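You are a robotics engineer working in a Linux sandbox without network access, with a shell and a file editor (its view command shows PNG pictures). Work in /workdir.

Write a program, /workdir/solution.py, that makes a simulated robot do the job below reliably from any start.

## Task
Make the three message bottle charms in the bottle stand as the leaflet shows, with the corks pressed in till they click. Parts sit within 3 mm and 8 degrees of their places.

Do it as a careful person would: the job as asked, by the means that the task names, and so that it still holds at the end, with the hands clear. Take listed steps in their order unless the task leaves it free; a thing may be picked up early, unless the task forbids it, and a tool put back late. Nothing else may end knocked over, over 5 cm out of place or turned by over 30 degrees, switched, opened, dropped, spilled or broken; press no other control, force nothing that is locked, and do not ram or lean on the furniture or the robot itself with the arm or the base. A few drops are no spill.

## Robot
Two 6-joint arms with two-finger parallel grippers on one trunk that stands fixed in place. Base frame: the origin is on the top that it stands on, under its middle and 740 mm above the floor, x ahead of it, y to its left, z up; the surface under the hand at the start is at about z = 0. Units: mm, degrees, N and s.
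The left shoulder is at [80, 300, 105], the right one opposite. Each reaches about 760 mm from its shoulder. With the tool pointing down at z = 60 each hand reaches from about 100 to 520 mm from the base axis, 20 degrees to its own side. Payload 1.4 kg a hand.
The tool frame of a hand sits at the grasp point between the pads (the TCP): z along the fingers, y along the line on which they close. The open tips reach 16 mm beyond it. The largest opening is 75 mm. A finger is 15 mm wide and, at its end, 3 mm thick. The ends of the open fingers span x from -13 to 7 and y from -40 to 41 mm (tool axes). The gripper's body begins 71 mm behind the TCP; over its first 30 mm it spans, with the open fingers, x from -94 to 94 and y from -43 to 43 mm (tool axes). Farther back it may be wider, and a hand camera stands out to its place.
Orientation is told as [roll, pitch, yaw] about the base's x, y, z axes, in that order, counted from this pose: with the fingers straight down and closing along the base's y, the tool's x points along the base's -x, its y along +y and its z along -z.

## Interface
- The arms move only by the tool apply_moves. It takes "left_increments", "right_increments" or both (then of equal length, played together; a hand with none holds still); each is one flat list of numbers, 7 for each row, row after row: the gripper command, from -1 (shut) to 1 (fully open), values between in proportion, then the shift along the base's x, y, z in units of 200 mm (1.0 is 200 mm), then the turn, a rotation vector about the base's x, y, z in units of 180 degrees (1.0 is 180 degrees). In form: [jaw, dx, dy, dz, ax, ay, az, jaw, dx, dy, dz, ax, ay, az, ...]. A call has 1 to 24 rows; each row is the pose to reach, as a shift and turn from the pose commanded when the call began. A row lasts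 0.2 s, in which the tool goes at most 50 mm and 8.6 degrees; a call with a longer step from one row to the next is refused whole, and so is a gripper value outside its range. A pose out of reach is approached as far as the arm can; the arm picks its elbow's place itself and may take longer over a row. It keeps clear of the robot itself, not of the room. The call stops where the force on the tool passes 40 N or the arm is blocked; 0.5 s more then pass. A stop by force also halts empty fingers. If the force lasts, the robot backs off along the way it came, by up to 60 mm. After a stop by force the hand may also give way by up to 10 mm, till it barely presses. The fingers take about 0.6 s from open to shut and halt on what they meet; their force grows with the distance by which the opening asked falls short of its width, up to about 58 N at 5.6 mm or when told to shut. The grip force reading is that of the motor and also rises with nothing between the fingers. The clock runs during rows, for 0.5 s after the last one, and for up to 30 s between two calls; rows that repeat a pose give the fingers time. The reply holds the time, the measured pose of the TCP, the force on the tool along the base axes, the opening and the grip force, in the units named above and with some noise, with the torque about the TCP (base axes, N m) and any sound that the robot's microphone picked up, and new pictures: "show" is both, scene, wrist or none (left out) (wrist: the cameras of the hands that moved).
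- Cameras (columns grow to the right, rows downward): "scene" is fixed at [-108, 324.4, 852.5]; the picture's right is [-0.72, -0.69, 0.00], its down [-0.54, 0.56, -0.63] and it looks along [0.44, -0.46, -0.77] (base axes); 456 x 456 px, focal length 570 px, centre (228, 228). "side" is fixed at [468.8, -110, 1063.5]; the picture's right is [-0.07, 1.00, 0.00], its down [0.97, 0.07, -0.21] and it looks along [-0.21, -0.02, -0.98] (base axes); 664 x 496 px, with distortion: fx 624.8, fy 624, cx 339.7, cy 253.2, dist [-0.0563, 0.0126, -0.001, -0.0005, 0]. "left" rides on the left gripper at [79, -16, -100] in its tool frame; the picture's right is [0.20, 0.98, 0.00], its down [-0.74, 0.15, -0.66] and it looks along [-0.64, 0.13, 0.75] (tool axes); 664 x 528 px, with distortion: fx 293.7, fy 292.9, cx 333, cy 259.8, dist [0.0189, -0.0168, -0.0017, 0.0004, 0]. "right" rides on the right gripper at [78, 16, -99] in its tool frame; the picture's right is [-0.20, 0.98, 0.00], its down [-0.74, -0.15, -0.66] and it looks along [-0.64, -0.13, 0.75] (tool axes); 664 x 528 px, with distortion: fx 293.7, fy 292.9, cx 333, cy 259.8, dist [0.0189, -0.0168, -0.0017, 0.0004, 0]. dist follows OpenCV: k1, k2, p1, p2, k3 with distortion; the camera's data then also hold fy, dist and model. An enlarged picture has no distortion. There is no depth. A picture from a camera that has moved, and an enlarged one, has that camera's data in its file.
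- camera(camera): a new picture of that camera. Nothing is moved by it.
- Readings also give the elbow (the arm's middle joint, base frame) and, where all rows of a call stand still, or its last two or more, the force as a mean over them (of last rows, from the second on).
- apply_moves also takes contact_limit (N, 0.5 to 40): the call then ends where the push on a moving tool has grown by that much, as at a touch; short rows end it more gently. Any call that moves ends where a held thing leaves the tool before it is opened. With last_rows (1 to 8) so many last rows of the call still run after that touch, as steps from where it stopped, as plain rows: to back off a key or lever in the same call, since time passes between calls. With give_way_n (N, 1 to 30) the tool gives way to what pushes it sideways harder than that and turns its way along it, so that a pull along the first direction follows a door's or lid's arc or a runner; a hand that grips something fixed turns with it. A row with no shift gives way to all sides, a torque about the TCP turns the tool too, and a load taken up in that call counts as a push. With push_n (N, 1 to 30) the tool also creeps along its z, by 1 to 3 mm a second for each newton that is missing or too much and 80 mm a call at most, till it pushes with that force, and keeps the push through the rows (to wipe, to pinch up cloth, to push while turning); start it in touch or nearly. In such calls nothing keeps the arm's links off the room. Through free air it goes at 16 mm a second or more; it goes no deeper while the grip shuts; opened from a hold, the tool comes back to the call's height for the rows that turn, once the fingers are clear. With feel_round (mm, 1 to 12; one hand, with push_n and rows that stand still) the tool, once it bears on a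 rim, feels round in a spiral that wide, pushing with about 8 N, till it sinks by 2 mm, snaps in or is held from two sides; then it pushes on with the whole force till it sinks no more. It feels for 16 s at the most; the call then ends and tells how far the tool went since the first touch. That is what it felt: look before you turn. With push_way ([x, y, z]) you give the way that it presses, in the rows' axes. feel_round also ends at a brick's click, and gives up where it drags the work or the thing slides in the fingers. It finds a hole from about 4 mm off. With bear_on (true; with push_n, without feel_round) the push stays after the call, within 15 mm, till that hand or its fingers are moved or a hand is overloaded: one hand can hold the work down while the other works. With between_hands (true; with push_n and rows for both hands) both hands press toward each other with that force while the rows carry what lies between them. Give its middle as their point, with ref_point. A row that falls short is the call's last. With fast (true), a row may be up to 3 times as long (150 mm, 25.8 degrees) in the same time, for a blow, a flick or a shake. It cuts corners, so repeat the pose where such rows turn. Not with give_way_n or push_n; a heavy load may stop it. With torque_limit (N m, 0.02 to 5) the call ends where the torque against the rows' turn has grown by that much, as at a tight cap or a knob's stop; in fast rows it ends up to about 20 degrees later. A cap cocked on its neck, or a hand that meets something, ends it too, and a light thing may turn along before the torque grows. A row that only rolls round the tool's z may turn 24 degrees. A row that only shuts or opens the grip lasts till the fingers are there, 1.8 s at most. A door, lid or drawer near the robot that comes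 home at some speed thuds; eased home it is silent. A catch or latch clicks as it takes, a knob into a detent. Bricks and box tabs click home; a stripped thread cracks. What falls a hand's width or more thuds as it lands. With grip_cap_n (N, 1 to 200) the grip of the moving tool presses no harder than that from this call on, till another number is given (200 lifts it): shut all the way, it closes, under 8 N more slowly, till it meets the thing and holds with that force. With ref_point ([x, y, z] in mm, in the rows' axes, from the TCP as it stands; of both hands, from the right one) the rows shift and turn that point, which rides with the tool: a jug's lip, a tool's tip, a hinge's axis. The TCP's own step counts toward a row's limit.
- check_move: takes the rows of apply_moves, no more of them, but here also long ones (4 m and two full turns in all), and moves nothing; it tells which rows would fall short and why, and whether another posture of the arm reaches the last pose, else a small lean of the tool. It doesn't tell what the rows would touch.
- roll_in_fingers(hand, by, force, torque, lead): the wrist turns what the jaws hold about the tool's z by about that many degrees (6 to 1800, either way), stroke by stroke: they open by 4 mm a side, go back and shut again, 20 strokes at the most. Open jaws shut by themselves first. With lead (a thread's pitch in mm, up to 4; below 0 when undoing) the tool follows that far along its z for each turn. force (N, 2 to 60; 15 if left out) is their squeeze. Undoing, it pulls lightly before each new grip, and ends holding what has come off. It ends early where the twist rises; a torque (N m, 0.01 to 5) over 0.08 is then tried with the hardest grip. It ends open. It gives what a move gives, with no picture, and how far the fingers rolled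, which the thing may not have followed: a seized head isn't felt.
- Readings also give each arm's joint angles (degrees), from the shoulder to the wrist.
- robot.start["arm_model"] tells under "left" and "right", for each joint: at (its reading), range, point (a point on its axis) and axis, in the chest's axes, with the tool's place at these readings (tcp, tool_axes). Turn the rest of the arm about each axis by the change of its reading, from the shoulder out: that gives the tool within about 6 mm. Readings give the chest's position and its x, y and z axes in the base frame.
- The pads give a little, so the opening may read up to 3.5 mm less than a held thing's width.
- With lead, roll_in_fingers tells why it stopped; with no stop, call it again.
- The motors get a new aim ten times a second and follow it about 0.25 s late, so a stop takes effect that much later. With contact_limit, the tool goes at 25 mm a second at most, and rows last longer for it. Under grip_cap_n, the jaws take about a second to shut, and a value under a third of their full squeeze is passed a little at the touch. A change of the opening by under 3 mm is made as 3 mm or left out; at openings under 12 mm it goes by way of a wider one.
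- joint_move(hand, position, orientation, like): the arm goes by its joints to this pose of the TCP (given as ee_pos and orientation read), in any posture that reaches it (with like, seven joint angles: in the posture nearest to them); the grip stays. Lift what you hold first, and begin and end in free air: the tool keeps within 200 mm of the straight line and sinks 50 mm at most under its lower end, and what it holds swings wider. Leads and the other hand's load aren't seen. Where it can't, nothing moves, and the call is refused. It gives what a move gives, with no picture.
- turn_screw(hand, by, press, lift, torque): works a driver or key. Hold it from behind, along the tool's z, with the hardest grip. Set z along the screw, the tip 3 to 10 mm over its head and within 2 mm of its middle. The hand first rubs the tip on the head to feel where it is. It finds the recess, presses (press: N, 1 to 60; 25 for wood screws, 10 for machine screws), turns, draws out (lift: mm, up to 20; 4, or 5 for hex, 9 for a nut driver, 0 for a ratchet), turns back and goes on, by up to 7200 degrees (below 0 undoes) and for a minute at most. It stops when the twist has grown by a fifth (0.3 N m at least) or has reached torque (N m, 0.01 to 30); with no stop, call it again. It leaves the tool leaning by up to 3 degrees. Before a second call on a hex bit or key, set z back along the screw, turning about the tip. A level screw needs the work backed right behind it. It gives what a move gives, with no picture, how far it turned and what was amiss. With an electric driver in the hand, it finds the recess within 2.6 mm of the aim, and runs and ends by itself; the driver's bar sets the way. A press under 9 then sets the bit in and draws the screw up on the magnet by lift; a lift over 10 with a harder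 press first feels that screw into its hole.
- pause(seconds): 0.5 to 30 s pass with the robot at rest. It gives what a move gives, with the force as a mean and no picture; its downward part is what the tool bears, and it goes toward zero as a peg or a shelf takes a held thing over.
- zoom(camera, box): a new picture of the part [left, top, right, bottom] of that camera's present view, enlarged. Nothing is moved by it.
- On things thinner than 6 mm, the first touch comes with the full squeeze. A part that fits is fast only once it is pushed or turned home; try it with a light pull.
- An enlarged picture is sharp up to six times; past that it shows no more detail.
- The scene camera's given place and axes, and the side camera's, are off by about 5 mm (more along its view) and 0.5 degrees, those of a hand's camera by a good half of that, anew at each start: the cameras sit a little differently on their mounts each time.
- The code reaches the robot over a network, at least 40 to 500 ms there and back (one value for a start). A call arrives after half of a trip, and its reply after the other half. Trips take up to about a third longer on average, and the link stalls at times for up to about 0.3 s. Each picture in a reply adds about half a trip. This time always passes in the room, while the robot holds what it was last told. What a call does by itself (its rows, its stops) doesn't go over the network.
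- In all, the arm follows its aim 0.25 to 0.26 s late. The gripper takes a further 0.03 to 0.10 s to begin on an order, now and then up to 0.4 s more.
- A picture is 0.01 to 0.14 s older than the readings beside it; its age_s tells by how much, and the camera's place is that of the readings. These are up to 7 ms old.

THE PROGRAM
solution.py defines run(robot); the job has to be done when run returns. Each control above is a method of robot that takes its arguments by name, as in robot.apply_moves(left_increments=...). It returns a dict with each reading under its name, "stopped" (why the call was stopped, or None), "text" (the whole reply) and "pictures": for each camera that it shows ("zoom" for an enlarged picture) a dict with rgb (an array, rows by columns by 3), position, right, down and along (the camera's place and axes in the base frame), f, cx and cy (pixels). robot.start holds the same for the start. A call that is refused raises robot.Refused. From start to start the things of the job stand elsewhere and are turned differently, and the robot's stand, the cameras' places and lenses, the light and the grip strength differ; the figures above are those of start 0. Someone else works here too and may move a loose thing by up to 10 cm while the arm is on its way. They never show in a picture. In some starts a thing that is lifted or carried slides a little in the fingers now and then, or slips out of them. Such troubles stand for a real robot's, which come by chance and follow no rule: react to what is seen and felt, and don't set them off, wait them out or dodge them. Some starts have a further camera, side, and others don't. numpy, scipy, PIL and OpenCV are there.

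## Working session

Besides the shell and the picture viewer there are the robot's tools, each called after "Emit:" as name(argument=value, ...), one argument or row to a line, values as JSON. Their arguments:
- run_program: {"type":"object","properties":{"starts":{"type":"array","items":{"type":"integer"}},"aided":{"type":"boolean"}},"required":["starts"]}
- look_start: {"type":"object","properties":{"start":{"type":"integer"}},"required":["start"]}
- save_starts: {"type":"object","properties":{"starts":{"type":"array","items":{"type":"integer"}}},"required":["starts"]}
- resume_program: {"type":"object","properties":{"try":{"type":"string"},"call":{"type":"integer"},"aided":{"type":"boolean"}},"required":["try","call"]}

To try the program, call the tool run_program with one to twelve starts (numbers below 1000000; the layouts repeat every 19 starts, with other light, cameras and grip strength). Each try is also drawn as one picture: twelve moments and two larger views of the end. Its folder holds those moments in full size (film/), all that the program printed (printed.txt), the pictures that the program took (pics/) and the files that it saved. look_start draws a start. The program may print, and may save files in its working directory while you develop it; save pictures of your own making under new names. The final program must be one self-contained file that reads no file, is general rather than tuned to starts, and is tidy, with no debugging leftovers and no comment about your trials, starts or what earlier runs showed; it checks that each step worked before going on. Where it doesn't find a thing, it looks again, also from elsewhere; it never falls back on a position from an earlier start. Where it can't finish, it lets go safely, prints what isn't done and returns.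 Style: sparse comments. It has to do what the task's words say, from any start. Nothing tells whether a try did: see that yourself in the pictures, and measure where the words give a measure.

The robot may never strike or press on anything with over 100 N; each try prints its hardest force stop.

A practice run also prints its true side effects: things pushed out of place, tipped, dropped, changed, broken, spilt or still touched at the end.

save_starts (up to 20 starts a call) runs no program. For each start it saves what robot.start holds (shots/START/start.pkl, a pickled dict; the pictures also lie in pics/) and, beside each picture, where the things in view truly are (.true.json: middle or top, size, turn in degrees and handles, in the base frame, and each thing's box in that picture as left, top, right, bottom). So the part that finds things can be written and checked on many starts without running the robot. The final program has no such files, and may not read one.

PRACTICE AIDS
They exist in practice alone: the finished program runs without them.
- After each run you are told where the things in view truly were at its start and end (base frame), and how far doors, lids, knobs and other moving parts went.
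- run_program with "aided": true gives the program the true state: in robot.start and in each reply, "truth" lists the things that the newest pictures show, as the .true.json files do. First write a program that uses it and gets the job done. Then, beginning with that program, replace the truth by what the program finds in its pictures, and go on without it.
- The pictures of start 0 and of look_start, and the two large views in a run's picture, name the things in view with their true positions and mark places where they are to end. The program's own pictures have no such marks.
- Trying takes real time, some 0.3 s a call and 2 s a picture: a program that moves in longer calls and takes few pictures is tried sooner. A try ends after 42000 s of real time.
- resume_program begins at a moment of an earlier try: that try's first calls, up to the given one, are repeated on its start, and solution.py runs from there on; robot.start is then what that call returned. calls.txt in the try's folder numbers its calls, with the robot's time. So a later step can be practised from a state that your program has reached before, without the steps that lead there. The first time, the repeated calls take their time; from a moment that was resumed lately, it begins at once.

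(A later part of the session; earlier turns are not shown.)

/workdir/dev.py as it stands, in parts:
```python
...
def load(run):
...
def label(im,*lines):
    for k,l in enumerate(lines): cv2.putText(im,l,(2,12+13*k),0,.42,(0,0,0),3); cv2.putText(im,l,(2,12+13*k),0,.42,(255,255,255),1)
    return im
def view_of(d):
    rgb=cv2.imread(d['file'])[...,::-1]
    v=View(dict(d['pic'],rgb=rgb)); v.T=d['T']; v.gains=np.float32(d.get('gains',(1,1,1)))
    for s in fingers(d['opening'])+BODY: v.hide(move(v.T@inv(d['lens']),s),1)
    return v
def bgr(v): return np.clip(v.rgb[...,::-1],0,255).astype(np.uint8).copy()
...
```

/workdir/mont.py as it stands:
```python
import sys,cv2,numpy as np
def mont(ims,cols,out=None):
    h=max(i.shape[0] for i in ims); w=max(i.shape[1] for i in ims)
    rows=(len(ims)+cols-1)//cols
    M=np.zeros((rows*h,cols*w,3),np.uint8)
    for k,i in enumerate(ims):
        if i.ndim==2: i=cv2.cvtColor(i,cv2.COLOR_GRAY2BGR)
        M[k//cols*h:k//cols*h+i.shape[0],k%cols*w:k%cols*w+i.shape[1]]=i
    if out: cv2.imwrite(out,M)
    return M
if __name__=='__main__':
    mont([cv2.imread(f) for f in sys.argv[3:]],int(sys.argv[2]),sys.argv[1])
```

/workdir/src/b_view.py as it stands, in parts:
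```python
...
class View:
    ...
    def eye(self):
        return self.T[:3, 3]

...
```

Emit:
run_program(
  starts=[19,22,23,24,25,26],
  aided=true,
)

```text
start 19: the program ran to its end; ended at 352 s after 227 calls; force stops 0; side effects: vial cork is still touched; picture: runs/014_start19/film.png
truly, at the start (base frame, mm): charm bottle middle [416.0, 93.0, 37.0], turned -47.0 degrees; pink glass pearl middle [470.0, -383.0, 15.0], turned 142.0 degrees; blue paper scroll middle [360.0, -462.0, 23.0], turned -90.0 degrees; charm bottle middle [331.0, 181.0, 37.0], turned -79.0 degrees; yellow glass pearl middle [403.0, -343.0, 15.0], turned 149.0 degrees; green paper scroll middle [477.0, -412.0, 23.0], turned -156.0 degrees; charm bottle middle [331.0, 110.0, 37.0], turned 0.0 degrees; teal glass pearl middle [389.0, -444.0, 15.0], turned -115.0 degrees; red paper scroll middle [373.0, -517.0, 23.0], turned -116.0 degrees; cork stopper middle [321.0, -46.0, 18.0], turned 30.0 degrees; cork stopper middle [391.0, -34.0, 18.0], turned 21.0 degrees; cork stopper middle [410.0, 163.0, 18.0], turned 0.0 degrees; floral fabric middle [387.0, 330.0, 24.0], its own corners [[320.0, 420.0, 5.0], [261.0, 324.0, 0.0], [400.0, 241.0, 26.0], [510.0, 243.0, 1.0]], 23% lying open; black glass pearl middle [309.0, -438.0, 18.0], turned -90.0 degrees; scroll board middle [359.0, -462.0, 9.0], turned -90.0 degrees; purple paper scroll middle [419.0, -487.0, 23.0], turned -90.0 degrees
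truly, at the end (base frame, mm): charm bottle middle [317.0, -197.0, 41.0], turned -87.0 degrees; pink glass pearl middle [470.0, -383.0, 15.0], turned 142.0 degrees; blue paper scroll middle [360.0, -462.0, 23.0], turned -90.0 degrees; charm bottle middle [331.0, 181.0, 37.0], turned -79.0 degrees; yellow glass pearl middle [403.0, -343.0, 15.0], turned 149.0 degrees; green paper scroll middle [317.0, -197.0, 30.0], turned -124.0 degrees; charm bottle middle [331.0, 110.0, 37.0], turned 0.0 degrees; teal glass pearl middle [389.0, -444.0, 15.0], turned -115.0 degrees; red paper scroll middle [373.0, -517.0, 23.0], turned -116.0 degrees; cork stopper middle [192.0, -19.0, 60.0], turned -73.0 degrees; cork stopper middle [391.0, -34.0, 18.0], turned 21.0 degrees; cork stopper middle [410.0, 163.0, 18.0], turned 0.0 degrees; bottle board middle [306.0, 68.0, 10.0], turned -94.0 degrees; bottle stand middle [317.0, -197.0, 11.0], turned -90.0 degrees; floral fabric middle [387.0, 330.0, 24.0], its own corners [[320.0, 420.0, 5.0], [261.0, 324.0, 0.0], [400.0, 241.0, 26.0], [510.0, 243.0, 1.0]], 23% lying open; black glass pearl middle [309.0, -438.0, 18.0], turned -90.0 degrees
TROUBLE no way to take the yellow pearl
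TROUBLE the cork sits badly in the fingers
CRASH

start 22: the program ran to its end; ended at 96 s after 53 calls; force stops 0; side effects: none; picture: runs/014_start22/film.png
truly, at the start (base frame, mm): charm bottle middle [406.0, 96.0, 37.0], turned 16.0 degrees; pink glass pearl middle [311.0, -494.0, 15.0], turned 169.0 degrees; blue paper scroll middle [334.0, -604.0, 23.0], turned -9.0 degrees; charm bottle middle [303.0, -101.0, 37.0], turned 3.0 degrees; yellow glass pearl middle [417.0, -532.0, 15.0], turned -23.0 degrees; green paper scroll middle [409.0, -405.0, 23.0], turned -129.0 degrees; charm bottle middle [375.0, 143.0, 29.0], turned 99.0 degrees; teal glass pearl middle [293.0, -405.0, 15.0], turned 140.0 degrees; red paper scroll middle [400.0, -469.0, 23.0], turned -69.0 degrees; cork stopper middle [252.0, -97.0, 18.0], turned 3.0 degrees; cork stopper middle [454.0, 86.0, 10.0], turned 45.0 degrees; cork stopper middle [323.0, 118.0, 18.0], turned -52.0 degrees; floral fabric middle [337.0, 280.0, 24.0], its own corners [[270.0, 370.0, 5.0], [211.0, 274.0, 0.0], [350.0, 191.0, 26.0], [460.0, 193.0, 1.0]], 23% lying open; bottle charm leaflet middle [578.0, -278.0, 133.0], turned -91.0 degrees; bottle stand middle [267.0, -247.0, 11.0], turned -90.0 degrees; purple paper scroll middle [373.0, -537.0, 23.0], turned -82.0 degrees
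truly, at the end (base frame, mm): charm bottle middle [406.0, 96.0, 37.0], turned 16.0 degrees; pink glass pearl middle [311.0, -494.0, 15.0], turned 169.0 degrees; blue paper scroll middle [334.0, -604.0, 23.0], turned -9.0 degrees; charm bottle middle [303.0, -101.0, 37.0], turned 3.0 degrees; yellow glass pearl middle [417.0, -532.0, 15.0], turned -23.0 degrees; green paper scroll middle [409.0, -405.0, 23.0], turned -129.0 degrees; charm bottle middle [375.0, 143.0, 29.0], turned 99.0 degrees; teal glass pearl middle [293.0, -405.0, 15.0], turned 140.0 degrees; red paper scroll middle [400.0, -469.0, 23.0], turned -69.0 degrees; cork stopper middle [252.0, -97.0, 18.0], turned 3.0 degrees; cork stopper middle [454.0, 86.0, 10.0], turned 45.0 degrees; cork stopper middle [323.0, 118.0, 18.0], turned -52.0 degrees; floral fabric middle [337.0, 280.0, 24.0], its own corners [[270.0, 370.0, 5.0], [211.0, 274.0, 0.0], [350.0, 191.0, 26.0], [460.0, 193.0, 1.0]], 23% lying open; bottle board middle [307.0, 8.0, 10.0], turned -90.0 degrees; bottle stand middle [267.0, -247.0, 11.0], turned -90.0 degrees; black glass pearl middle [257.0, -502.0, 18.0], turned -82.0 degrees
TROUBLE the left arm was stopped: stopped in row 4 (left hand): the arm was blocked; the commanded pose is now the measured one
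CRASH

start 23: the program ran to its end; ended at 270 s after 176 calls; force stops 0; side effects: vial cork is still touched; picture: runs/014_start23/film.png
truly, at the start (base frame, mm): charm bottle middle [366.0, 124.0, 37.0], turned -101.0 degrees; pink glass pearl middle [349.0, -505.0, 15.0], turned -120.0 degrees; blue paper scroll middle [340.0, -400.0, 23.0], turned 4.0 degrees; charm bottle middle [313.0, 160.0, 37.0], turned 76.0 degrees; yellow glass pearl middle [450.0, -580.0, 15.0], turned -68.0 degrees; green paper scroll middle [323.0, -571.0, 23.0], turned 61.0 degrees; charm bottle middle [294.0, -38.0, 37.0], turned 78.0 degrees; teal glass pearl middle [467.0, -378.0, 15.0], turned 174.0 degrees; red paper scroll middle [361.0, -360.0, 23.0], turned -134.0 degrees; cork stopper middle [347.0, 32.0, 18.0], turned -150.0 degrees; cork stopper middle [470.0, 86.0, 18.0], turned -86.0 degrees; cork stopper middle [475.0, -8.0, 18.0], turned -70.0 degrees; floral fabric middle [387.0, 330.0, 24.0], its own corners [[320.0, 420.0, 5.0], [261.0, 324.0, 0.0], [400.0, 241.0, 26.0], [510.0, 243.0, 1.0]], 23% lying open; bottle stand middle [317.0, -197.0, 11.0], turned -90.0 degrees; black glass pearl middle [310.0, -445.0, 18.0], turned -99.0 degrees; scroll board middle [356.0, -477.0, 9.0], turned -99.0 degrees
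truly, at the end (base frame, mm): charm bottle middle [366.0, 124.0, 37.0], turned -101.0 degrees; pink glass pearl middle [349.0, -505.0, 15.0], turned -120.0 degrees; blue paper scroll middle [340.0, -400.0, 23.0], turned 4.0 degrees; charm bottle middle [313.0, 160.0, 37.0], turned 76.0 degrees; yellow glass pearl middle [317.0, -198.0, 22.0], turned -123.0 degrees; green paper scroll middle [318.0, -197.0, 43.0], turned 128.0 degrees; charm bottle middle [317.0, -197.0, 41.0], turned -32.0 degrees; teal glass pearl middle [467.0, -378.0, 15.0], turned 174.0 degrees; red paper scroll middle [361.0, -360.0, 23.0], turned -134.0 degrees; cork stopper middle [240.0, -134.0, 54.0], turned 143.0 degrees; cork stopper middle [470.0, 86.0, 18.0], turned -86.0 degrees; cork stopper middle [475.0, -8.0, 18.0], turned -70.0 degrees; bottle stand middle [317.0, -197.0, 11.0], turned -90.0 degrees; bottle board middle [357.0, 58.0, 10.0], turned -90.0 degrees; floral fabric middle [387.0, 330.0, 24.0], its own corners [[320.0, 420.0, 5.0], [261.0, 324.0, 0.0], [400.0, 241.0, 26.0], [510.0, 243.0, 1.0]], 23% lying open; black glass pearl middle [310.0, -445.0, 18.0], turned -99.0 degrees
TROUBLE the cork sits badly in the fingers
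CRASH

start 24: the program ran to its end; ended at 312 s after 184 calls; force stops 0; side effects: none; picture: runs/014_start24/film.png
truly, at the start (base frame, mm): charm bottle middle [240.0, -113.0, 37.0], turned 86.0 degrees; pink glass pearl middle [395.0, -498.0, 15.0], turned 166.0 degrees; blue paper scroll middle [377.0, -558.0, 23.0], turned -45.0 degrees; charm bottle middle [396.0, 0.0, 10.0], turned 86.0 degrees; yellow glass pearl middle [325.0, -677.0, 15.0], turned 142.0 degrees; green paper scroll middle [247.0, -417.0, 15.0], turned 69.0 degrees; charm bottle middle [349.0, -51.0, 37.0], turned 87.0 degrees; teal glass pearl middle [390.0, -663.0, 15.0], turned 27.0 degrees; red paper scroll middle [393.0, -615.0, 23.0], turned 12.0 degrees; cork stopper middle [239.0, 119.0, 10.0], turned -96.0 degrees; cork stopper middle [268.0, -153.0, 18.0], turned 166.0 degrees; cork stopper middle [335.0, 2.0, 18.0], turned -62.0 degrees; black glass pearl middle [222.0, -535.0, 18.0], turned -90.0 degrees; scroll board middle [272.0, -560.0, 9.0], turned -90.0 degrees; floral fabric middle [287.0, 230.0, 24.0], its own corners [[220.0, 320.0, 5.0], [161.0, 224.0, 0.0], [300.0, 141.0, 26.0], [410.0, 143.0, 1.0]], 23% lying open; purple paper scroll middle [332.0, -584.0, 23.0], turned -90.0 degrees
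truly, at the end (base frame, mm): charm bottle middle [217.0, -297.0, 41.0], turned 33.0 degrees; pink glass pearl middle [395.0, -498.0, 15.0], turned 166.0 degrees; blue paper scroll middle [377.0, -558.0, 23.0], turned -45.0 degrees; charm bottle middle [396.0, 0.0, 10.0], turned 86.0 degrees; yellow glass pearl middle [216.0, -298.0, 22.0], turned -151.0 degrees; green paper scroll middle [218.0, -297.0, 43.0], turned 98.0 degrees; charm bottle middle [349.0, -50.0, 37.0], turned 87.0 degrees; teal glass pearl middle [390.0, -663.0, 15.0], turned 27.0 degrees; red paper scroll middle [393.0, -615.0, 23.0], turned 12.0 degrees; cork stopper middle [239.0, 119.0, 10.0], turned -96.0 degrees; cork stopper middle [287.0, -113.0, 21.0], turned -78.0 degrees; cork stopper middle [335.0, 2.0, 18.0], turned -62.0 degrees; bottle board middle [232.0, -52.0, 10.0], turned -95.0 degrees; bottle stand middle [217.0, -297.0, 11.0], turned -90.0 degrees; bottle charm leaflet middle [522.0, -180.0, 133.0], turned -91.0 degrees; floral fabric middle [287.0, 230.0, 24.0], its own corners [[220.0, 320.0, 5.0], [161.0, 224.0, 0.0], [300.0, 141.0, 26.0], [410.0, 143.0, 1.0]], 23% lying open
TROUBLE the fingers missed the cork

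start 25: the program ran to its end; ended at 376 s after 228 calls; force stops 0; side effects: none; picture: runs/014_start25/film.png
truly, at the start (base frame, mm): charm bottle middle [387.0, 68.0, 37.0], turned 126.0 degrees; pink glass pearl middle [372.0, -318.0, 7.0], turned 53.0 degrees; blue paper scroll middle [264.0, -578.0, 23.0], turned -159.0 degrees; charm bottle middle [231.0, -76.0, 37.0], turned 50.0 degrees; yellow glass pearl middle [363.0, -383.0, 15.0], turned -80.0 degrees; green paper scroll middle [346.0, -479.0, 23.0], turned -160.0 degrees; charm bottle middle [265.0, -27.0, 37.0], turned -180.0 degrees; teal glass pearl middle [224.0, -361.0, 15.0], turned -153.0 degrees; red paper scroll middle [242.0, -501.0, 23.0], turned -178.0 degrees; cork stopper middle [302.0, 146.0, 18.0], turned -93.0 degrees; cork stopper middle [350.0, 202.0, 10.0], turned 87.0 degrees; cork stopper middle [257.0, 140.0, 18.0], turned -161.0 degrees; bottle charm leaflet middle [528.0, -257.0, 133.0], turned -91.0 degrees; floral fabric middle [287.0, 330.0, 24.0], its own corners [[220.0, 420.0, 5.0], [161.0, 324.0, 0.0], [300.0, 241.0, 26.0], [410.0, 243.0, 1.0]], 23% lying open; purple paper scroll middle [317.0, -492.0, 23.0], turned -91.0 degrees; bottle stand middle [217.0, -197.0, 11.0], turned -90.0 degrees
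truly, at the end (base frame, mm): charm bottle middle [387.0, 68.0, 37.0], turned 126.0 degrees; pink glass pearl middle [372.0, -318.0, 7.0], turned 53.0 degrees; blue paper scroll middle [264.0, -578.0, 23.0], turned -159.0 degrees; charm bottle middle [217.0, -197.0, 41.0], turned 33.0 degrees; yellow glass pearl middle [217.0, -195.0, 22.0], turned -29.0 degrees; green paper scroll middle [218.0, -197.0, 43.0], turned -89.0 degrees; charm bottle middle [265.0, -27.0, 37.0], turned -180.0 degrees; teal glass pearl middle [224.0, -361.0, 15.0], turned -153.0 degrees; red paper scroll middle [242.0, -501.0, 23.0], turned -178.0 degrees; cork stopper middle [302.0, 146.0, 18.0], turned -93.0 degrees; cork stopper middle [350.0, 202.0, 10.0], turned 87.0 degrees; cork stopper middle [210.0, 33.0, 32.0], turned 57.0 degrees; bottle board middle [266.0, 39.0, 10.0], turned -94.0 degrees; bottle stand middle [217.0, -197.0, 11.0], turned -90.0 degrees; floral fabric middle [287.0, 330.0, 24.0], its own corners [[220.0, 420.0, 5.0], [161.0, 324.0, 0.0], [300.0, 241.0, 26.0], [410.0, 243.0, 1.0]], 23% lying open; bottle charm leaflet middle [528.0, -257.0, 133.0], turned -91.0 degrees
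TROUBLE the cork did not get to the stand

start 26: the program ran to its end; ended at 437 s after 230 calls; force stops 0; side effects: none; picture: runs/014_start26/film.png
truly, at the start (base frame, mm): charm bottle middle [382.0, 68.0, 37.0], turned 52.0 degrees; pink glass pearl middle [448.0, -476.0, 15.0], turned 162.0 degrees; blue paper scroll middle [447.0, -569.0, 23.0], turned 73.0 degrees; charm bottle middle [348.0, 167.0, 37.0], turned 72.0 degrees; yellow glass pearl middle [355.0, -550.0, 15.0], turned -16.0 degrees; green paper scroll middle [351.0, -379.0, 23.0], turned 158.0 degrees; charm bottle middle [405.0, 175.0, 37.0], turned 161.0 degrees; teal glass pearl middle [450.0, -422.0, 15.0], turned 24.0 degrees; red paper scroll middle [302.0, -540.0, 23.0], turned 156.0 degrees; cork stopper middle [472.0, -11.0, 18.0], turned -131.0 degrees; cork stopper middle [468.0, 203.0, 14.0], turned 66.0 degrees; cork stopper middle [482.0, 84.0, 18.0], turned -129.0 degrees; floral fabric middle [387.0, 330.0, 24.0], its own corners [[320.0, 420.0, 5.0], [261.0, 324.0, 0.0], [400.0, 241.0, 26.0], [510.0, 243.0, 1.0]], 23% lying open; black glass pearl middle [313.0, -425.0, 18.0], turned -93.0 degrees; scroll board middle [361.0, -453.0, 9.0], turned -93.0 degrees; purple paper scroll middle [419.0, -481.0, 23.0], turned -93.0 degrees
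truly, at the end (base frame, mm): charm bottle middle [317.0, -197.0, 41.0], turned 24.0 degrees; pink glass pearl middle [448.0, -476.0, 15.0], turned 162.0 degrees; blue paper scroll middle [447.0, -569.0, 23.0], turned 73.0 degrees; charm bottle middle [348.0, 167.0, 37.0], turned 72.0 degrees; yellow glass pearl middle [317.0, -197.0, 22.0], turned 51.0 degrees; green paper scroll middle [317.0, -196.0, 43.0], turned -165.0 degrees; charm bottle middle [405.0, 175.0, 37.0], turned 161.0 degrees; teal glass pearl middle [450.0, -422.0, 15.0], turned 24.0 degrees; red paper scroll middle [302.0, -540.0, 23.0], turned 156.0 degrees; cork stopper middle [471.0, -10.0, 18.0], turned 140.0 degrees; cork stopper middle [358.0, -16.0, 22.0], turned 127.0 degrees; cork stopper middle [481.0, 85.0, 18.0], turned 142.0 degrees; bottle board middle [359.0, 74.0, 10.0], turned -95.0 degrees; bottle stand middle [317.0, -197.0, 11.0], turned -90.0 degrees; bottle charm leaflet middle [628.0, -191.0, 133.0], turned -90.0 degrees; black glass pearl middle [313.0, -425.0, 18.0], turned -93.0 degrees
TROUBLE the cork did not get to the stand
```

```bash
cd /workdir; for s in 19 23; do echo == $s; sed -n '/DONE scroll/,$p' runs/014_start$s/log.txt | grep -v "line \|File\|\^\^\|~~" | cut -c1-170; done; echo == 22; tail -22 runs/014_start22/log.txt | cut -c1-170 | grep -v "File\|\^\^\|~~"
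```

```text
== 19
[169 362s] DONE scroll 1
[171 364s] look v88 right [37. 10.  6. 56. -7. 17.] ['bo', 'st'] inno [0.51 0.14]
[172 366s] NOT f44 cork [314.1 -44.4  17.8] [-0.51  0.86 -0.02] q0.75 c0.30 m0.053 k0.8 err [-0.   0.7 -0.2] tilt 91/90
[174 368s] look v90 right [44.  4. 14. 47. -0. 10.] ['bo', 'st'] inno [0.38 0.12]
[175 369s] seen f45 cork [314.1 -44.4  17.8] [-0.51  0.86 -0.01] q0.91 c0.82 m0.056 k1.0 err [-0.   0.7 -0.2] tilt 91/90
[175 369s]    seated [314.1 -44.4  17.8] err [-0.   0.7 -0.2] tilt 91/90
[175 374s] PLAN cork [314. -44.  18.] [-0.51  0.86 -0.01] right relay cost 7 at [ 0.  0. 12.] lean -90 open 33.5 4s
[176 379s]   jaw 33.5 {} 33.8 0.0
[178 383s] look v92 right [39. 20.  2. 67. -1. 95.] ['bo'] inno [1.62 0.09]
[179 384s] follow f46 cork [313.7 -44.8  18.3] [-0.51  0.86 -0.01]  err [-0.4  0.4  0.3] tilt 91/90
[179 384s]    seated [313.7 -44.7  18.3] err [-0.4  0.4  0.3] tilt 91/90
[184 390s]   jaw 0 {'grip_cap_n': 25} 18.6 21.1
[187 399s] look v94 right [52. 11. 16. 60.  0. -2.] ['bo', 'st'] inno [0.72 0.25]
[188 400s] gauge f47 cork [233.5 -87.   51.7] [-0.64 -0.77 -0.01] q0.63 at [ 0.2 -0.1  9.3] ax [ 1.   -0.    0.01] err [0.3 0.2 0.7] tilt 91/90
[193 409s]   jaw 27.5 {} 27.7 0.0
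[195 411s] look v96 right [52. 12. 17. 60.  1. -2.] ['bo', 'st'] inno [0.45 0.06]
[196 412s] follow f48 cork [234.  -90.5  11.3] [-0.63 -0.78 -0.  ]  err [-1.2 -0.3  1.3] tilt 90/90
[196 412s]    seated [234.6 -90.    9.9] err [-0.5  0.1 -0.1] tilt 90/90
[196 416s] PLAN cork [235. -90.  10.] [-0.63 -0.77 -0.  ] right up cost 51 at [ 3.  0. 13.] lean -40 open 33.5 3s
[197 419s]   jaw 33.5 {} 33.4 0.0
[199 421s] look v98 right [ 52. -36.  64.   9.   1.  -3.] [] inno [0.3  0.12]
[200 422s] follow f49 cork [235.6 -90.5  10. ] [-0.64 -0.77 -0.  ]  err [ 0.4 -0.3 -0. ] tilt 90/90
[200 422s]    seated [235.8 -90.3   9.9] err [ 0.6 -0.1 -0.1] tilt 90/90
[205 428s]   jaw 0 {'grip_cap_n': 25} 18.2 21.6
[208 437s] look v100 right [ 38.  12.  29.  53. -41.  77.] ['bo'] inno [1.7  0.16]
[209 438s] gauge f50 cork [183.7 -14.6  66.2] [ 0.01 -0.    1.  ] q0.46 at [ 2.8  0.  13. ] ax [ 0.64  0.   -0.77] err [0.5 0.5 1.2] tilt 0/0
[214 447s]   jaw 27.5 {} 27.4 0.1
[216 449s] look v102 right [ 38.  13.  29.  52. -41.  77.] ['bo'] inno [0.4  0.11]
[217 450s] follow f51 cork [184.5 -16.4  23.5] [0.01 0.01 1.  ]  err [0.2 0.7 1.5] tilt 1/0
[217 450s]    seated [184.3 -16.4  22.5] err [0.1 0.7 0.5] tilt 0/0
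[217 450s] PLAN cork [184. -16.  23.] [0. 0. 1.] right home cost 6 at [ 0. -0. 12.] lean 0 open 33.5 0s
[218 451s]   jaw 33.5 {} 33.4 0.0
[220 455s] look v104 right [65. 18.  3. 66. -2.  3.] ['bo'] inno [0.92 0.22]
[221 455s] follow f52 cork [184.2 -16.9  22.6] [0. 0. 1.]  err [-0.   0.2  0.6] tilt 0/0
[221 455s]    seated [184.3 -16.9  22.5] err [0.  0.3 0.5] tilt 0/0
[226 462s]   jaw 0 {'grip_cap_n': 25} 18.2 22.2
[227 464s] TROUBLE the cork sits badly in the fingers
[227 464s] Traceback (most recent call last):
    cell.install(kind,slot); say('DONE',kind,slot); snapshot(cell,'s_%s%d'%(kind,slot))
    return self.insert(plan.arm, slot)
    tool = self.carry(arm, target, slot)
    raise Trouble(f"the {part} sits badly in the fingers")
<run_path>.Trouble: the cork sits badly in the fingers

== 23
[142 300s] DONE scroll 1
[144 303s] look v69 right [ 48.  32. -26.  70.   7.  46.] ['bo'] inno [0.59 0.12]
[145 305s] seen f40 cork [340.3  31.1  18.2] [ 0.5  -0.87 -0.  ] q1.05 c0.96 m0.054 k1.0 err [ 0.8 -0.4  0.2] tilt 90/90
[145 305s]    seated [340.3  31.1  18.2] err [ 0.8 -0.4  0.2] tilt 90/90
[145 306s] PLAN cork [340.  31.  18.] [ 0.5  -0.87 -0.  ] right up cost 74 at [ 3.  0. 13.] lean -36 open 26.5 2s
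[146 309s]   jaw 26.5 {} 26.7 0.0
[148 313s] look v71 right [ 35.  40. -20.  71. -54. -82.] ['bo'] inno [1.86 0.21]
[149 314s] follow f41 cork [340.3  30.7  18.1] [ 0.49 -0.87 -0.01]  err [ 0.8 -0.8  0.1] tilt 90/90
[149 314s]    seated [340.4  30.6  18.2] err [ 0.8 -0.9  0.2] tilt 90/90
[154 321s]   jaw 0 {'grip_cap_n': 25} 18.2 22.5
[157 330s] look v73 right [ 74.  16.  24.  70.  29. -48.] ['bo', 'st'] inno [1.14 0.13]
[158 331s] gauge f42 cork [ 231.8 -133.1   56.2] [-0.01  0.01  1.  ] q0.77 at [ 2.1  0.2 12.3] ax [ 0.58  0.   -0.81] err [0.4 0.2 1.2] tilt 0/0
[163 339s]   jaw 27.5 {} 27.4 0.0
[165 341s] look v75 right [ 73.  16.  24.  70.  29. -49.] ['bo', 'st'] inno [1.22 0.12]
[166 342s] follow f43 cork [ 232.1 -134.4   15.3] [0.01 0.01 1.  ]  err [-0.2 -0.1  1.3] tilt 1/0
[166 342s]    seated [ 232.2 -134.4   14.1] err [-0.1 -0.   0.1] tilt 0/0
[166 343s] PLAN cork [ 232. -134.   14.] [0. 0. 1.] right home cost 5 at [ 0.  0. 12.] lean -0 open 33.5 0s
[167 344s]   jaw 33.5 {} 33.3 0.1
[169 347s] look v77 right [45.  3. 23. 61.  0. -0.] ['bo', 'st'] inno [0.47 0.13]
[170 348s] follow f44 cork [ 232.  -134.5   14.7] [0. 0. 1.]  err [-0.4 -0.1  0.7] tilt 0/0
[170 348s]    seated [ 232.2 -134.3   14.1] err [-0.1  0.   0.1] tilt 0/0
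[175 354s]   jaw 0 {'grip_cap_n': 25} 18.5 21.8
[176 357s] TROUBLE the cork sits badly in the fingers
[176 357s] Traceback (most recent call last):
    cell.install(kind,slot); say('DONE',kind,slot); snapshot(cell,'s_%s%d'%(kind,slot))
    return self.insert(plan.arm, slot)
    tool = self.carry(arm, target, slot)
    raise Trouble(f"the {part} sits badly in the fingers")
<run_path>.Trouble: the cork sits badly in the fingers

== 22
[53 143s] Traceback (most recent call last):
    cell.install(kind,slot); say('DONE',kind,slot); snapshot(cell,'s_%s%d'%(kind,slot))
    self.inspect(part)
    wide = self.look_at(arm, part.place, 200, slant=slant, across=part.place - part.view.eye)
    self.park(self.other(arm))
    self.travel(arm, PARKED)
    arm.swing(stops)
    raise Trouble(f"the {self.hand} arm was stopped: {stopped}")
<run_path>.Trouble: the left arm was stopped: stopped in row 4 (left hand): the arm was blocked; the commanded pose is now the measured one
```

```bash
cd /workdir; for s in 24 25 26; do echo == $s; sed -n '/DONE scroll/,$p' runs/014_start$s/log.txt | grep -v "line \|File\|\^\^\|~~\|look\|seated" | cut -c1-170; done
```

```text
== 24
[151 335s] DONE scroll 1
[154 339s] seen f34 cork [ 261.2 -154.5   18.1] [ 0.28  0.96 -0.  ] q1.05 c0.96 m0.064 k1.0 err [0.8 0.1 0.1] tilt 90/90
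[154 345s] PLAN cork [ 261. -155.   18.] [ 0.28  0.96 -0.  ] right relay cost 8 at [-0.  0. 12.] lean 90 open 33.5 6s
[155 351s]   jaw 33.5 {} 33.8 0.0
[158 355s] follow f35 cork [ 260.6 -154.6   18.7] [ 0.28  0.96 -0.  ]  err [ 0.2 -0.   0.7] tilt 90/90
[163 362s]   jaw 0 {'grip_cap_n': 25} 18.5 21.0
[167 373s] gauge f36 cork [ 279.2 -111.8   72.7] [ 0.66 -0.75  0.01] q0.68 at [-0.2  0.1 11. ] ax [-1.   -0.   -0.01] err [ 0.8 -0.2  0.7] tilt 89/90
[172 381s]   jaw 27.5 {} 27.5 0.1
[175 385s] follow f37 cork [ 279.1 -112.8   28.5] [ 0.68 -0.74  0.02]  err [-0.3  2.8  7.5] tilt 89/115
[175 386s] PLAN cork [ 279. -112.   30.] [ 0.68 -0.74  0.  ] right up cost 51 at [-3.  0. 13.] lean 56 open 33.5 1s
[176 388s]   jaw 33.5 {} 33.5 0.0
[179 392s] follow f38 cork [ 279.7 -114.8   29.5] [ 0.68 -0.73  0.  ]  err [0.3 0.9 8.5] tilt 90/115
[184 399s] STOP stopped in row 1 (right hand): the held thing left the tool; the commanded pose is now the measured one
[184 399s] TEXT stopped in row 1 (right hand): the held thing left the tool; the commanded pose is now the measured one
[184 399s]   jaw 0 {'grip_cap_n': 25} 0.0 23.4
[184 399s] TROUBLE the fingers missed the cork
== 25
[138 308s] DONE scroll 1
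[142 315s] seen f37 cork [254.6 139.1  18.3] [-0.31  0.95  0.04] q0.95 c0.91 m0.057 k0.3 err [0.9 0.4 0.3] tilt 88/90
[142 317s] PLAN cork [255. 139.  18.] [-0.31  0.95  0.  ] left up cost 55 at [ 2.  0. 12.] lean -40 open 33.5 1s
[143 319s]   jaw 33.5 {} 33.1 0.0
[146 323s] follow f38 cork [253.7 138.7  18. ] [-0.32  0.95 -0.  ]  err [-0.1  0.1  0. ] tilt 90/90
[147 325s] NOT f39 cork [235.8 165.4  16.2] [-0.94 -0.33 -0.04] q0.05 c0.49 m0.041 k-2.0 err [-18.   26.9  -1.8] tilt 92/90
[148 328s] NOT f40 cork [197.2 173.    4.9] [-0.76  0.65 -0.04] q0.31 c0.64 m0.079 k0.0 err [-56.5  34.5 -13.1] tilt 92/90
[153 335s]   jaw 0 {'grip_cap_n': 25} 18.4 22.1
[157 346s] gauge f41 cork [209.6  32.5  74.7] [-0.01 -0.01  1.  ] q0.67 at [ 0.6 -0.2 11.2] ax [ 0.65 -0.   -0.76] err [0.7 0.  1.7] tilt 1/0
[162 355s]   jaw 27.5 {} 27.4 0.1
[165 359s] follow f42 cork [207.8  31.4  33.9] [-0.02 -0.    1.  ]  err [-0.1 -0.   1.9] tilt 1/0
[165 359s] PLAN cork [208.  31.  32.] [-0. -0.  1.] left up cost 36 at [-0.  0.  8.] lean 0 open 33.5 0s
[166 361s]   jaw 33.5 {} 33.4 0.0
[169 368s] follow f43 cork [207.6  31.2  33. ] [ 0. -0.  1.]  err [-0.5 -0.1  1. ] tilt 0/0
[174 374s]   jaw 0 {'grip_cap_n': 25} 18.4 22.4
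[178 382s] gauge f44 cork [209.3  34.7  70.3] [ 0.02 -0.03  1.  ] q0.58 at [-0.5 -0.3  6.6] ax [-0.03  0.   -1.  ] err [ 0.2 -0.6  0.3] tilt 2/1
[183 391s]   jaw 27.5 {} 27.4 0.0
[186 396s] follow f45 cork [207.4  33.3  34.6] [-0.  0.  1.]  err [-0.7  1.   2.6] tilt 0/0
[186 396s] PLAN cork [208.  32.  32.] [-0. -0.  1.] left up cost 36 at [-0.  0.  8.] lean 0 open 33.5 0s
[187 398s]   jaw 33.5 {} 33.4 0.0
[190 401s] follow f46 cork [208.   32.6  32.8] [ 0. -0.  1.]  err [0.  0.3 0.8] tilt 0/0
[195 408s]   jaw 0 {'grip_cap_n': 25} 18.4 22.6
[199 415s] gauge f47 cork [207.4  31.7  75.1] [ 0.02 -0.02  1.  ] q0.58 at [-1.  -0.2  7.1] ax [-0.03  0.   -1.  ] err [0.4 0.4 1.1] tilt 2/0
[204 424s]   jaw 27.5 {} 27.4 0.1
[207 427s] follow f48 cork [206.3  32.8  33.8] [0. 0. 1.]  err [-0.7  0.5  1.8] tilt 0/0
[207 428s] PLAN cork [207.  32.  32.] [ 0. -0.  1.] left up cost 36 at [-0.  0.  8.] lean -0 open 33.5 0s
[208 429s]   jaw 33.5 {} 33.4 0.2
[211 432s] follow f49 cork [206.8  32.4  32.8] [ 0. -0.  1.]  err [-0.2  0.1  0.8] tilt 0/0
[216 439s]   jaw 0 {'grip_cap_n': 25} 18.4 20.9
[220 445s] gauge f50 cork [206.2  31.3  74. ] [ 0.01 -0.02  1.  ] q0.63 at [-1.3 -0.2  7.8] ax [-0.02  0.   -1.  ] err [0.2 0.1 1. ] tilt 1/0
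[225 454s]   jaw 27.5 {} 27.4 0.0
[228 457s] follow f51 cork [207.   31.6  33.8] [ 0. -0.  1.]  err [-0.   0.3  1.8] tilt 0/0
[228 457s] TROUBLE the cork did not get to the stand
== 26
[138 335s] DONE scroll 1
[142 343s] seen f35 cork [464.  203.5  13.8] [ 0.02 -0.01  1.  ] q1.02 c0.82 m0.074 k1.0 err [ 0.8  0.  -0.2] tilt 1/0
[142 345s] PLAN cork [464. 203.  14.] [ 0. -0.  1.] left up cost 45 at [ 0.  0. 10.] lean 10 open 33.5 2s
[143 349s]   jaw 33.5 {} 33.4 0.0
[146 353s] follow f36 cork [462.9 204.4  14.6] [-0.   -0.01  1.  ]  err [-0.3  0.9  0.6] tilt 1/0
[151 370s]   jaw 0 {'grip_cap_n': 25} 18.2 22.0
[156 390s] gauge f37 cork [257.7 -87.1  57.3] [ 0. -0.  1.] q0.57 at [0.  0.2 8. ] ax [-0.18  0.   -0.98] err [-0.4 -0.4  0.3] tilt 0/0
[161 400s]   jaw 27.5 {} 27.4 0.2
[164 404s] follow f38 cork [255.8 -87.5  15.1] [ 0.01 -0.01  1.  ]  err [-0.4  0.3  1.1] tilt 1/0
[164 405s] PLAN cork [256. -88.  14.] [0. 0. 1.] left up cost 36 at [-0.  0.  8.] lean 10 open 33.5 1s
[165 407s]   jaw 33.5 {} 33.4 0.1
[168 412s] follow f39 cork [256.3 -87.1  14.5] [ 0.01 -0.    1.  ]  err [0.1 0.8 0.5] tilt 1/0
[173 420s]   jaw 0 {'grip_cap_n': 25} 18.6 21.9
[177 428s] gauge f40 cork [256.6 -89.3  52.2] [ 0.06 -0.14  0.99] q0.55 at [-2.5  0.1  4.8] ax [-0.31 -0.   -0.95] err [ 0.4 -1.5  0.2] tilt 8/0
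[180 436s] gauge f41 cork [351.9 -16.   65.5] [-0.01  0.02  1.  ] q0.66 at [-2.4  0.2  5. ] ax [-0.29 -0.   -0.96] err [ 0.7 -1.2  0.5] tilt 1/8
[185 447s]   jaw 27.5 {} 27.4 0.1
[188 451s] follow f42 cork [351.1 -15.2  23.7] [0.   0.01 1.  ]  err [-1.   0.6  1.7] tilt 0/0
[188 451s] PLAN cork [352. -16.  23.] [0. 0. 1.] left up cost 37 at [0. 0. 8.] lean 10 open 33.5 1s
[189 453s]   jaw 33.5 {} 33.4 0.0
[192 457s] follow f43 cork [351.7 -15.9  22.7] [0.01 0.   1.  ]  err [-0.5 -0.1  0.7] tilt 0/0
[197 464s]   jaw 0 {'grip_cap_n': 25} 18.6 21.1
[201 472s] gauge f44 cork [352.5 -17.4  63. ] [ 0. -0.  1.] q0.64 at [ 0.1 -0.1  6.1] ax [-0.17  0.   -0.99] err [-0.7 -0.6  1. ] tilt 0/0
[206 482s]   jaw 27.5 {} 27.7 0.1
[209 486s] follow f45 cork [352.  -15.6  23.1] [0.01 0.   1.  ]  err [-1.1  0.2  1.1] tilt 0/0
[209 487s] PLAN cork [352. -16.  23.] [0. 0. 1.] left up cost 37 at [-0. -0.  8.] lean 10 open 33.5 1s
[210 489s]   jaw 33.5 {} 33.4 0.0
[213 493s] follow f46 cork [352.3 -15.7  22.7] [0.01 0.   1.  ]  err [-0.9  0.1  0.7] tilt 0/0
[218 498s]   jaw 0 {'grip_cap_n': 25} 18.6 21.3
[222 503s] gauge f47 cork [352.5 -16.9  62.8] [ 0.04 -0.04  1.  ] q0.66 at [-1.4  0.   6.3] ax [-0.23  0.   -0.97] err [ 0.4 -0.1  0.8] tilt 3/0
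[227 511s]   jaw 27.5 {} 27.7 0.0
[230 514s] follow f48 cork [351.8 -15.9  23.2] [0. 0. 1.]  err [-1.3 -0.1  1.2] tilt 0/0
[230 514s] TROUBLE the cork did not get to the stand
```

```bash
cd /workdir; grep -v "seen\|seated\|NOT" runs/014_start22/log.txt | cut -c1-250 | tail -30 | head -14; tail -4 runs/014_start22/calls.txt | cut -c1-1500; cat fake.py | head -30
```

```text
[50 138s] TEXT the left forearm leant on something, up to 18 N
[51 139s] look v29 left [ 18.  19.   2.  81.  45. -65.] ['bo'] inno [4.1  0.35]
[52 141s] missing []
[53 143s] STOP stopped in row 4 (left hand): the arm was blocked; the commanded pose is now the measured one
[53 143s] TEXT the left forearm leant on something, up to 16 N
[53 143s] TEXT stops so far: 1
[53 143s] TEXT stopped in row 4 (left hand): the arm was blocked; the commanded pose is now the measured one
[53 143s] TROUBLE the left arm was stopped: stopped in row 4 (left hand): the arm was blocked; the commanded pose is now the measured one
[53 143s] Traceback (most recent call last):
  File "solution.py", line 2059, in run
    cell.install(kind,slot); say('DONE',kind,slot); snapshot(cell,'s_%s%d'%(kind,slot))
    ~~~~~~~~~~~~^^^^^^^^^^^
  File "solution.py", line 1941, in install
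    self.inspect(part)
50 93.0 s apply_moves
51 93.1 s camera
52 94.1 s zoom
53 95.5 s apply_moves
# a kinematic stand-in for the robot, to catch slips in the code before a real try
import pickle,sys,os,time
os.makedirs('/tmp/fk',exist_ok=True); src=open('/workdir/solution.py').read(); st=pickle.load(open('/workdir/shots/1/start.pkl','rb')); os.chdir('/tmp/fk')
exec(src)
class Fake:
    Refused=KeyError
    def __init__(s): s.start=st; s.r=dict(st); s.T={h:read_pose(st,h) for h in('left','right')}; s.M={h:inv(s.T[h])@View(st['pictures'][h]).told for h in s.T}
    def apply_moves(s,**kw):
        for h in s.T:
            if h+'_increments' in kw:
                rows=np.reshape(kw[h+'_increments'],(-1,7)); assert len(rows)<=24 and np.isfinite(rows).all()
                P=[s.T[h]]+[pose(rot(r[4:]*180)@s.T[h][:3,:3],s.T[h][:3,3]+r[1:4]*200) for r in rows]
                assert all(a<=50 and b<=8.6 for a,b in map(gap,P,P[1:]))
                s.T[h]=P[-1]; s.r[h+'_ee_pos']=list(P[-1][:3,3]); s.r[h+'_orientation']=Rotation.from_matrix(P[-1][:3,:3]@DOWN).as_euler('xyz',degrees=True); s.r[h+'_gripper_width']=(rows[-1,0]+1)*37.5
        return dict(s.r,pictures={})
    def camera(s,camera):
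        p=dict(st['pictures'][camera]); C=s.T[camera]@s.M[camera]; p.update(position=C[:3,3],right=C[:3,0],down=C[:3,1],along=C[:3,2]); return dict(text='',stopped=None,pictures={camera:p})
    def zoom(s,camera,box): return dict(text='',stopped=None,pictures={'zoom':s.camera(camera)['pictures'][camera]})
t=time.time(); run(Fake()); print(open('log.txt').read()[-3000:],time.time()-t)
```

```bash
cd /workdir; grep -v "seen\|seated\|NOT" runs/014_start22/log.txt | cut -c1-250 | head -24; grep -h "TEXT" runs/014_*/log.txt | cut -d' ' -f3- | sed 's/[0-9]\+/N/g' | sort | uniq -c; ls runs/014_start22/film
```

```text
[3 14s] look v0 right [-68. -22.  14.  83. -23.  99.] ['sc', 'st'] inno [3.74 1.87]
[5 22s] look v1 right [  3.   9.  -2.  82. -40.  79.] ['bo'] inno [2.98 0.35]
[8 30s] look v2 right [  8.  -0.   8.  83.  16. -96.] ['sc', 'st'] inno [4.76 0.85]
[10 34s] look v3 right [ 70. -17.  28.  82.  25. -93.] ['bo', 'st'] inno [1.66 0.52]
[13 43s] look v4 right [-72.  28. -25.  85. -27.  31.] ['sc'] inno [0.86 0.21]
[16 53s] look v5 left [-13.  -1.  -2.  82.  25. -90.] ['bo'] inno [6.36 2.93]
[19 62s] look v6 left [-56.  -7.   3.  82. -22. 106.] ['bo'] inno [2.78 0.47]
[21 65s] look v7 left [-69.   6. -13.  80. -16.  46.] ['bo', 'st'] inno [2.59 0.63]
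[23 71s] look v8 left [-31.  26. -28.  84.  13. -32.] ['bo'] inno [0.69 0.3 ]
[26 79s] look v9 right [-14.   6.  -1.  81.  25. -24.] ['sc'] inno [1.1  0.07]
[35 97s] look v17 right [  3. -12.  10.  78.   9. -39.] ['bo', 'sc', 'st'] inno [0.48 0.23]
[40 108s] look v21 right [ 23.   2.  -6.  83.  -9. -50.] ['bo', 'st'] inno [0.45 0.12]
[45 124s] look v24 left [-28.  14. -10.  73.  28. -30.] ['bo', 'st'] inno [1.54 0.15]
[50 138s] TEXT the left forearm leant on something, up to 18 N
[51 139s] look v29 left [ 18.  19.   2.  81.  45. -65.] ['bo'] inno [4.1  0.35]
[52 141s] missing []
[53 143s] STOP stopped in row 4 (left hand): the arm was blocked; the commanded pose is now the measured one
[53 143s] TEXT the left forearm leant on something, up to 16 N
[53 143s] TEXT stops so far: 1
[53 143s] TEXT stopped in row 4 (left hand): the arm was blocked; the commanded pose is now the measured one
[53 143s] TROUBLE the left arm was stopped: stopped in row 4 (left hand): the arm was blocked; the commanded pose is now the measured one
[53 143s] Traceback (most recent call last):
  File "solution.py", line 2059, in run
    cell.install(kind,slot); say('DONE',kind,slot); snapshot(cell,'s_%s%d'%(kind,slot))
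      1 TEXT stopped in row N (left hand): the arm was blocked; the commanded pose is now the measured one
      1 TEXT stopped in row N (right hand): the held thing left the tool; the commanded pose is now the measured one
      1 TEXT stops so far: N
      2 TEXT the left forearm leant on something, up to N N
00_0s.png
01_8s.png
02_21s.png
03_31s.png
04_38s.png
05_53s.png
06_61s.png
07_71s.png
08_77s.png
09_83s.png
10_94s.png
11_96s.png
```

View /workdir/runs/014_start22/film.png

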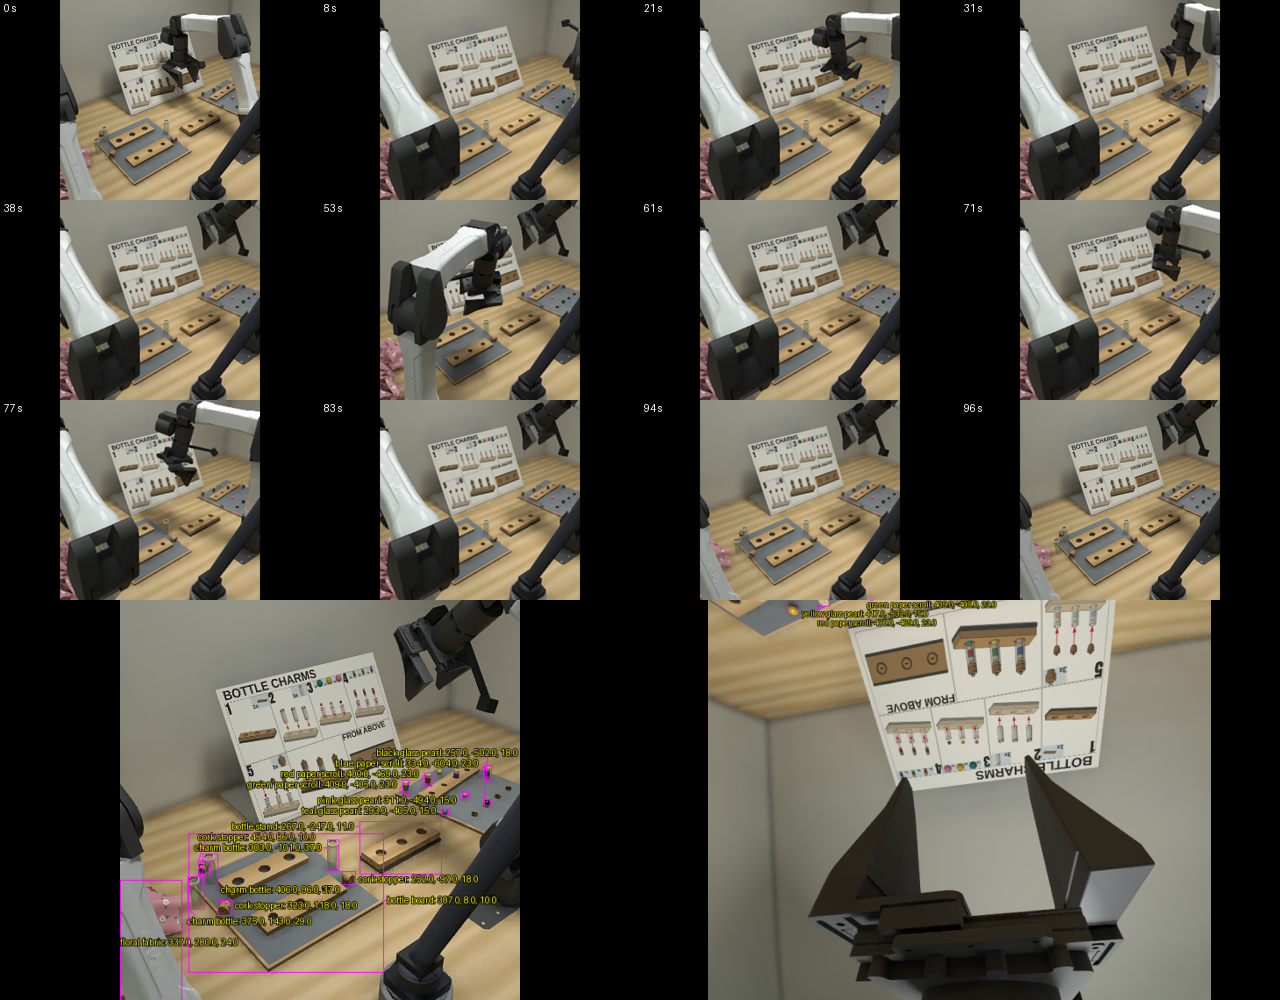

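```bash
cd /workdir; cat > t24.py <<'E'
from dev import *
V=load('014_start22')
ims=[]
for k in (29,8,5,4):
    v=view_of(V[k]); ims.append(label(bgr(v),str(k),str(v.eye.round())))
for s in (3,9,5,1):
    im=cv2.imread(f'shots/{s}/pics/000_side.png'); 
    if im is not None: ims.append(label(cv2.copyMakeBorder(im,0,32,0,0,0),f'side {s}'))
mont(ims,3,'v/a.png')
E
python3 t24.py
```

```text
(no output)
```

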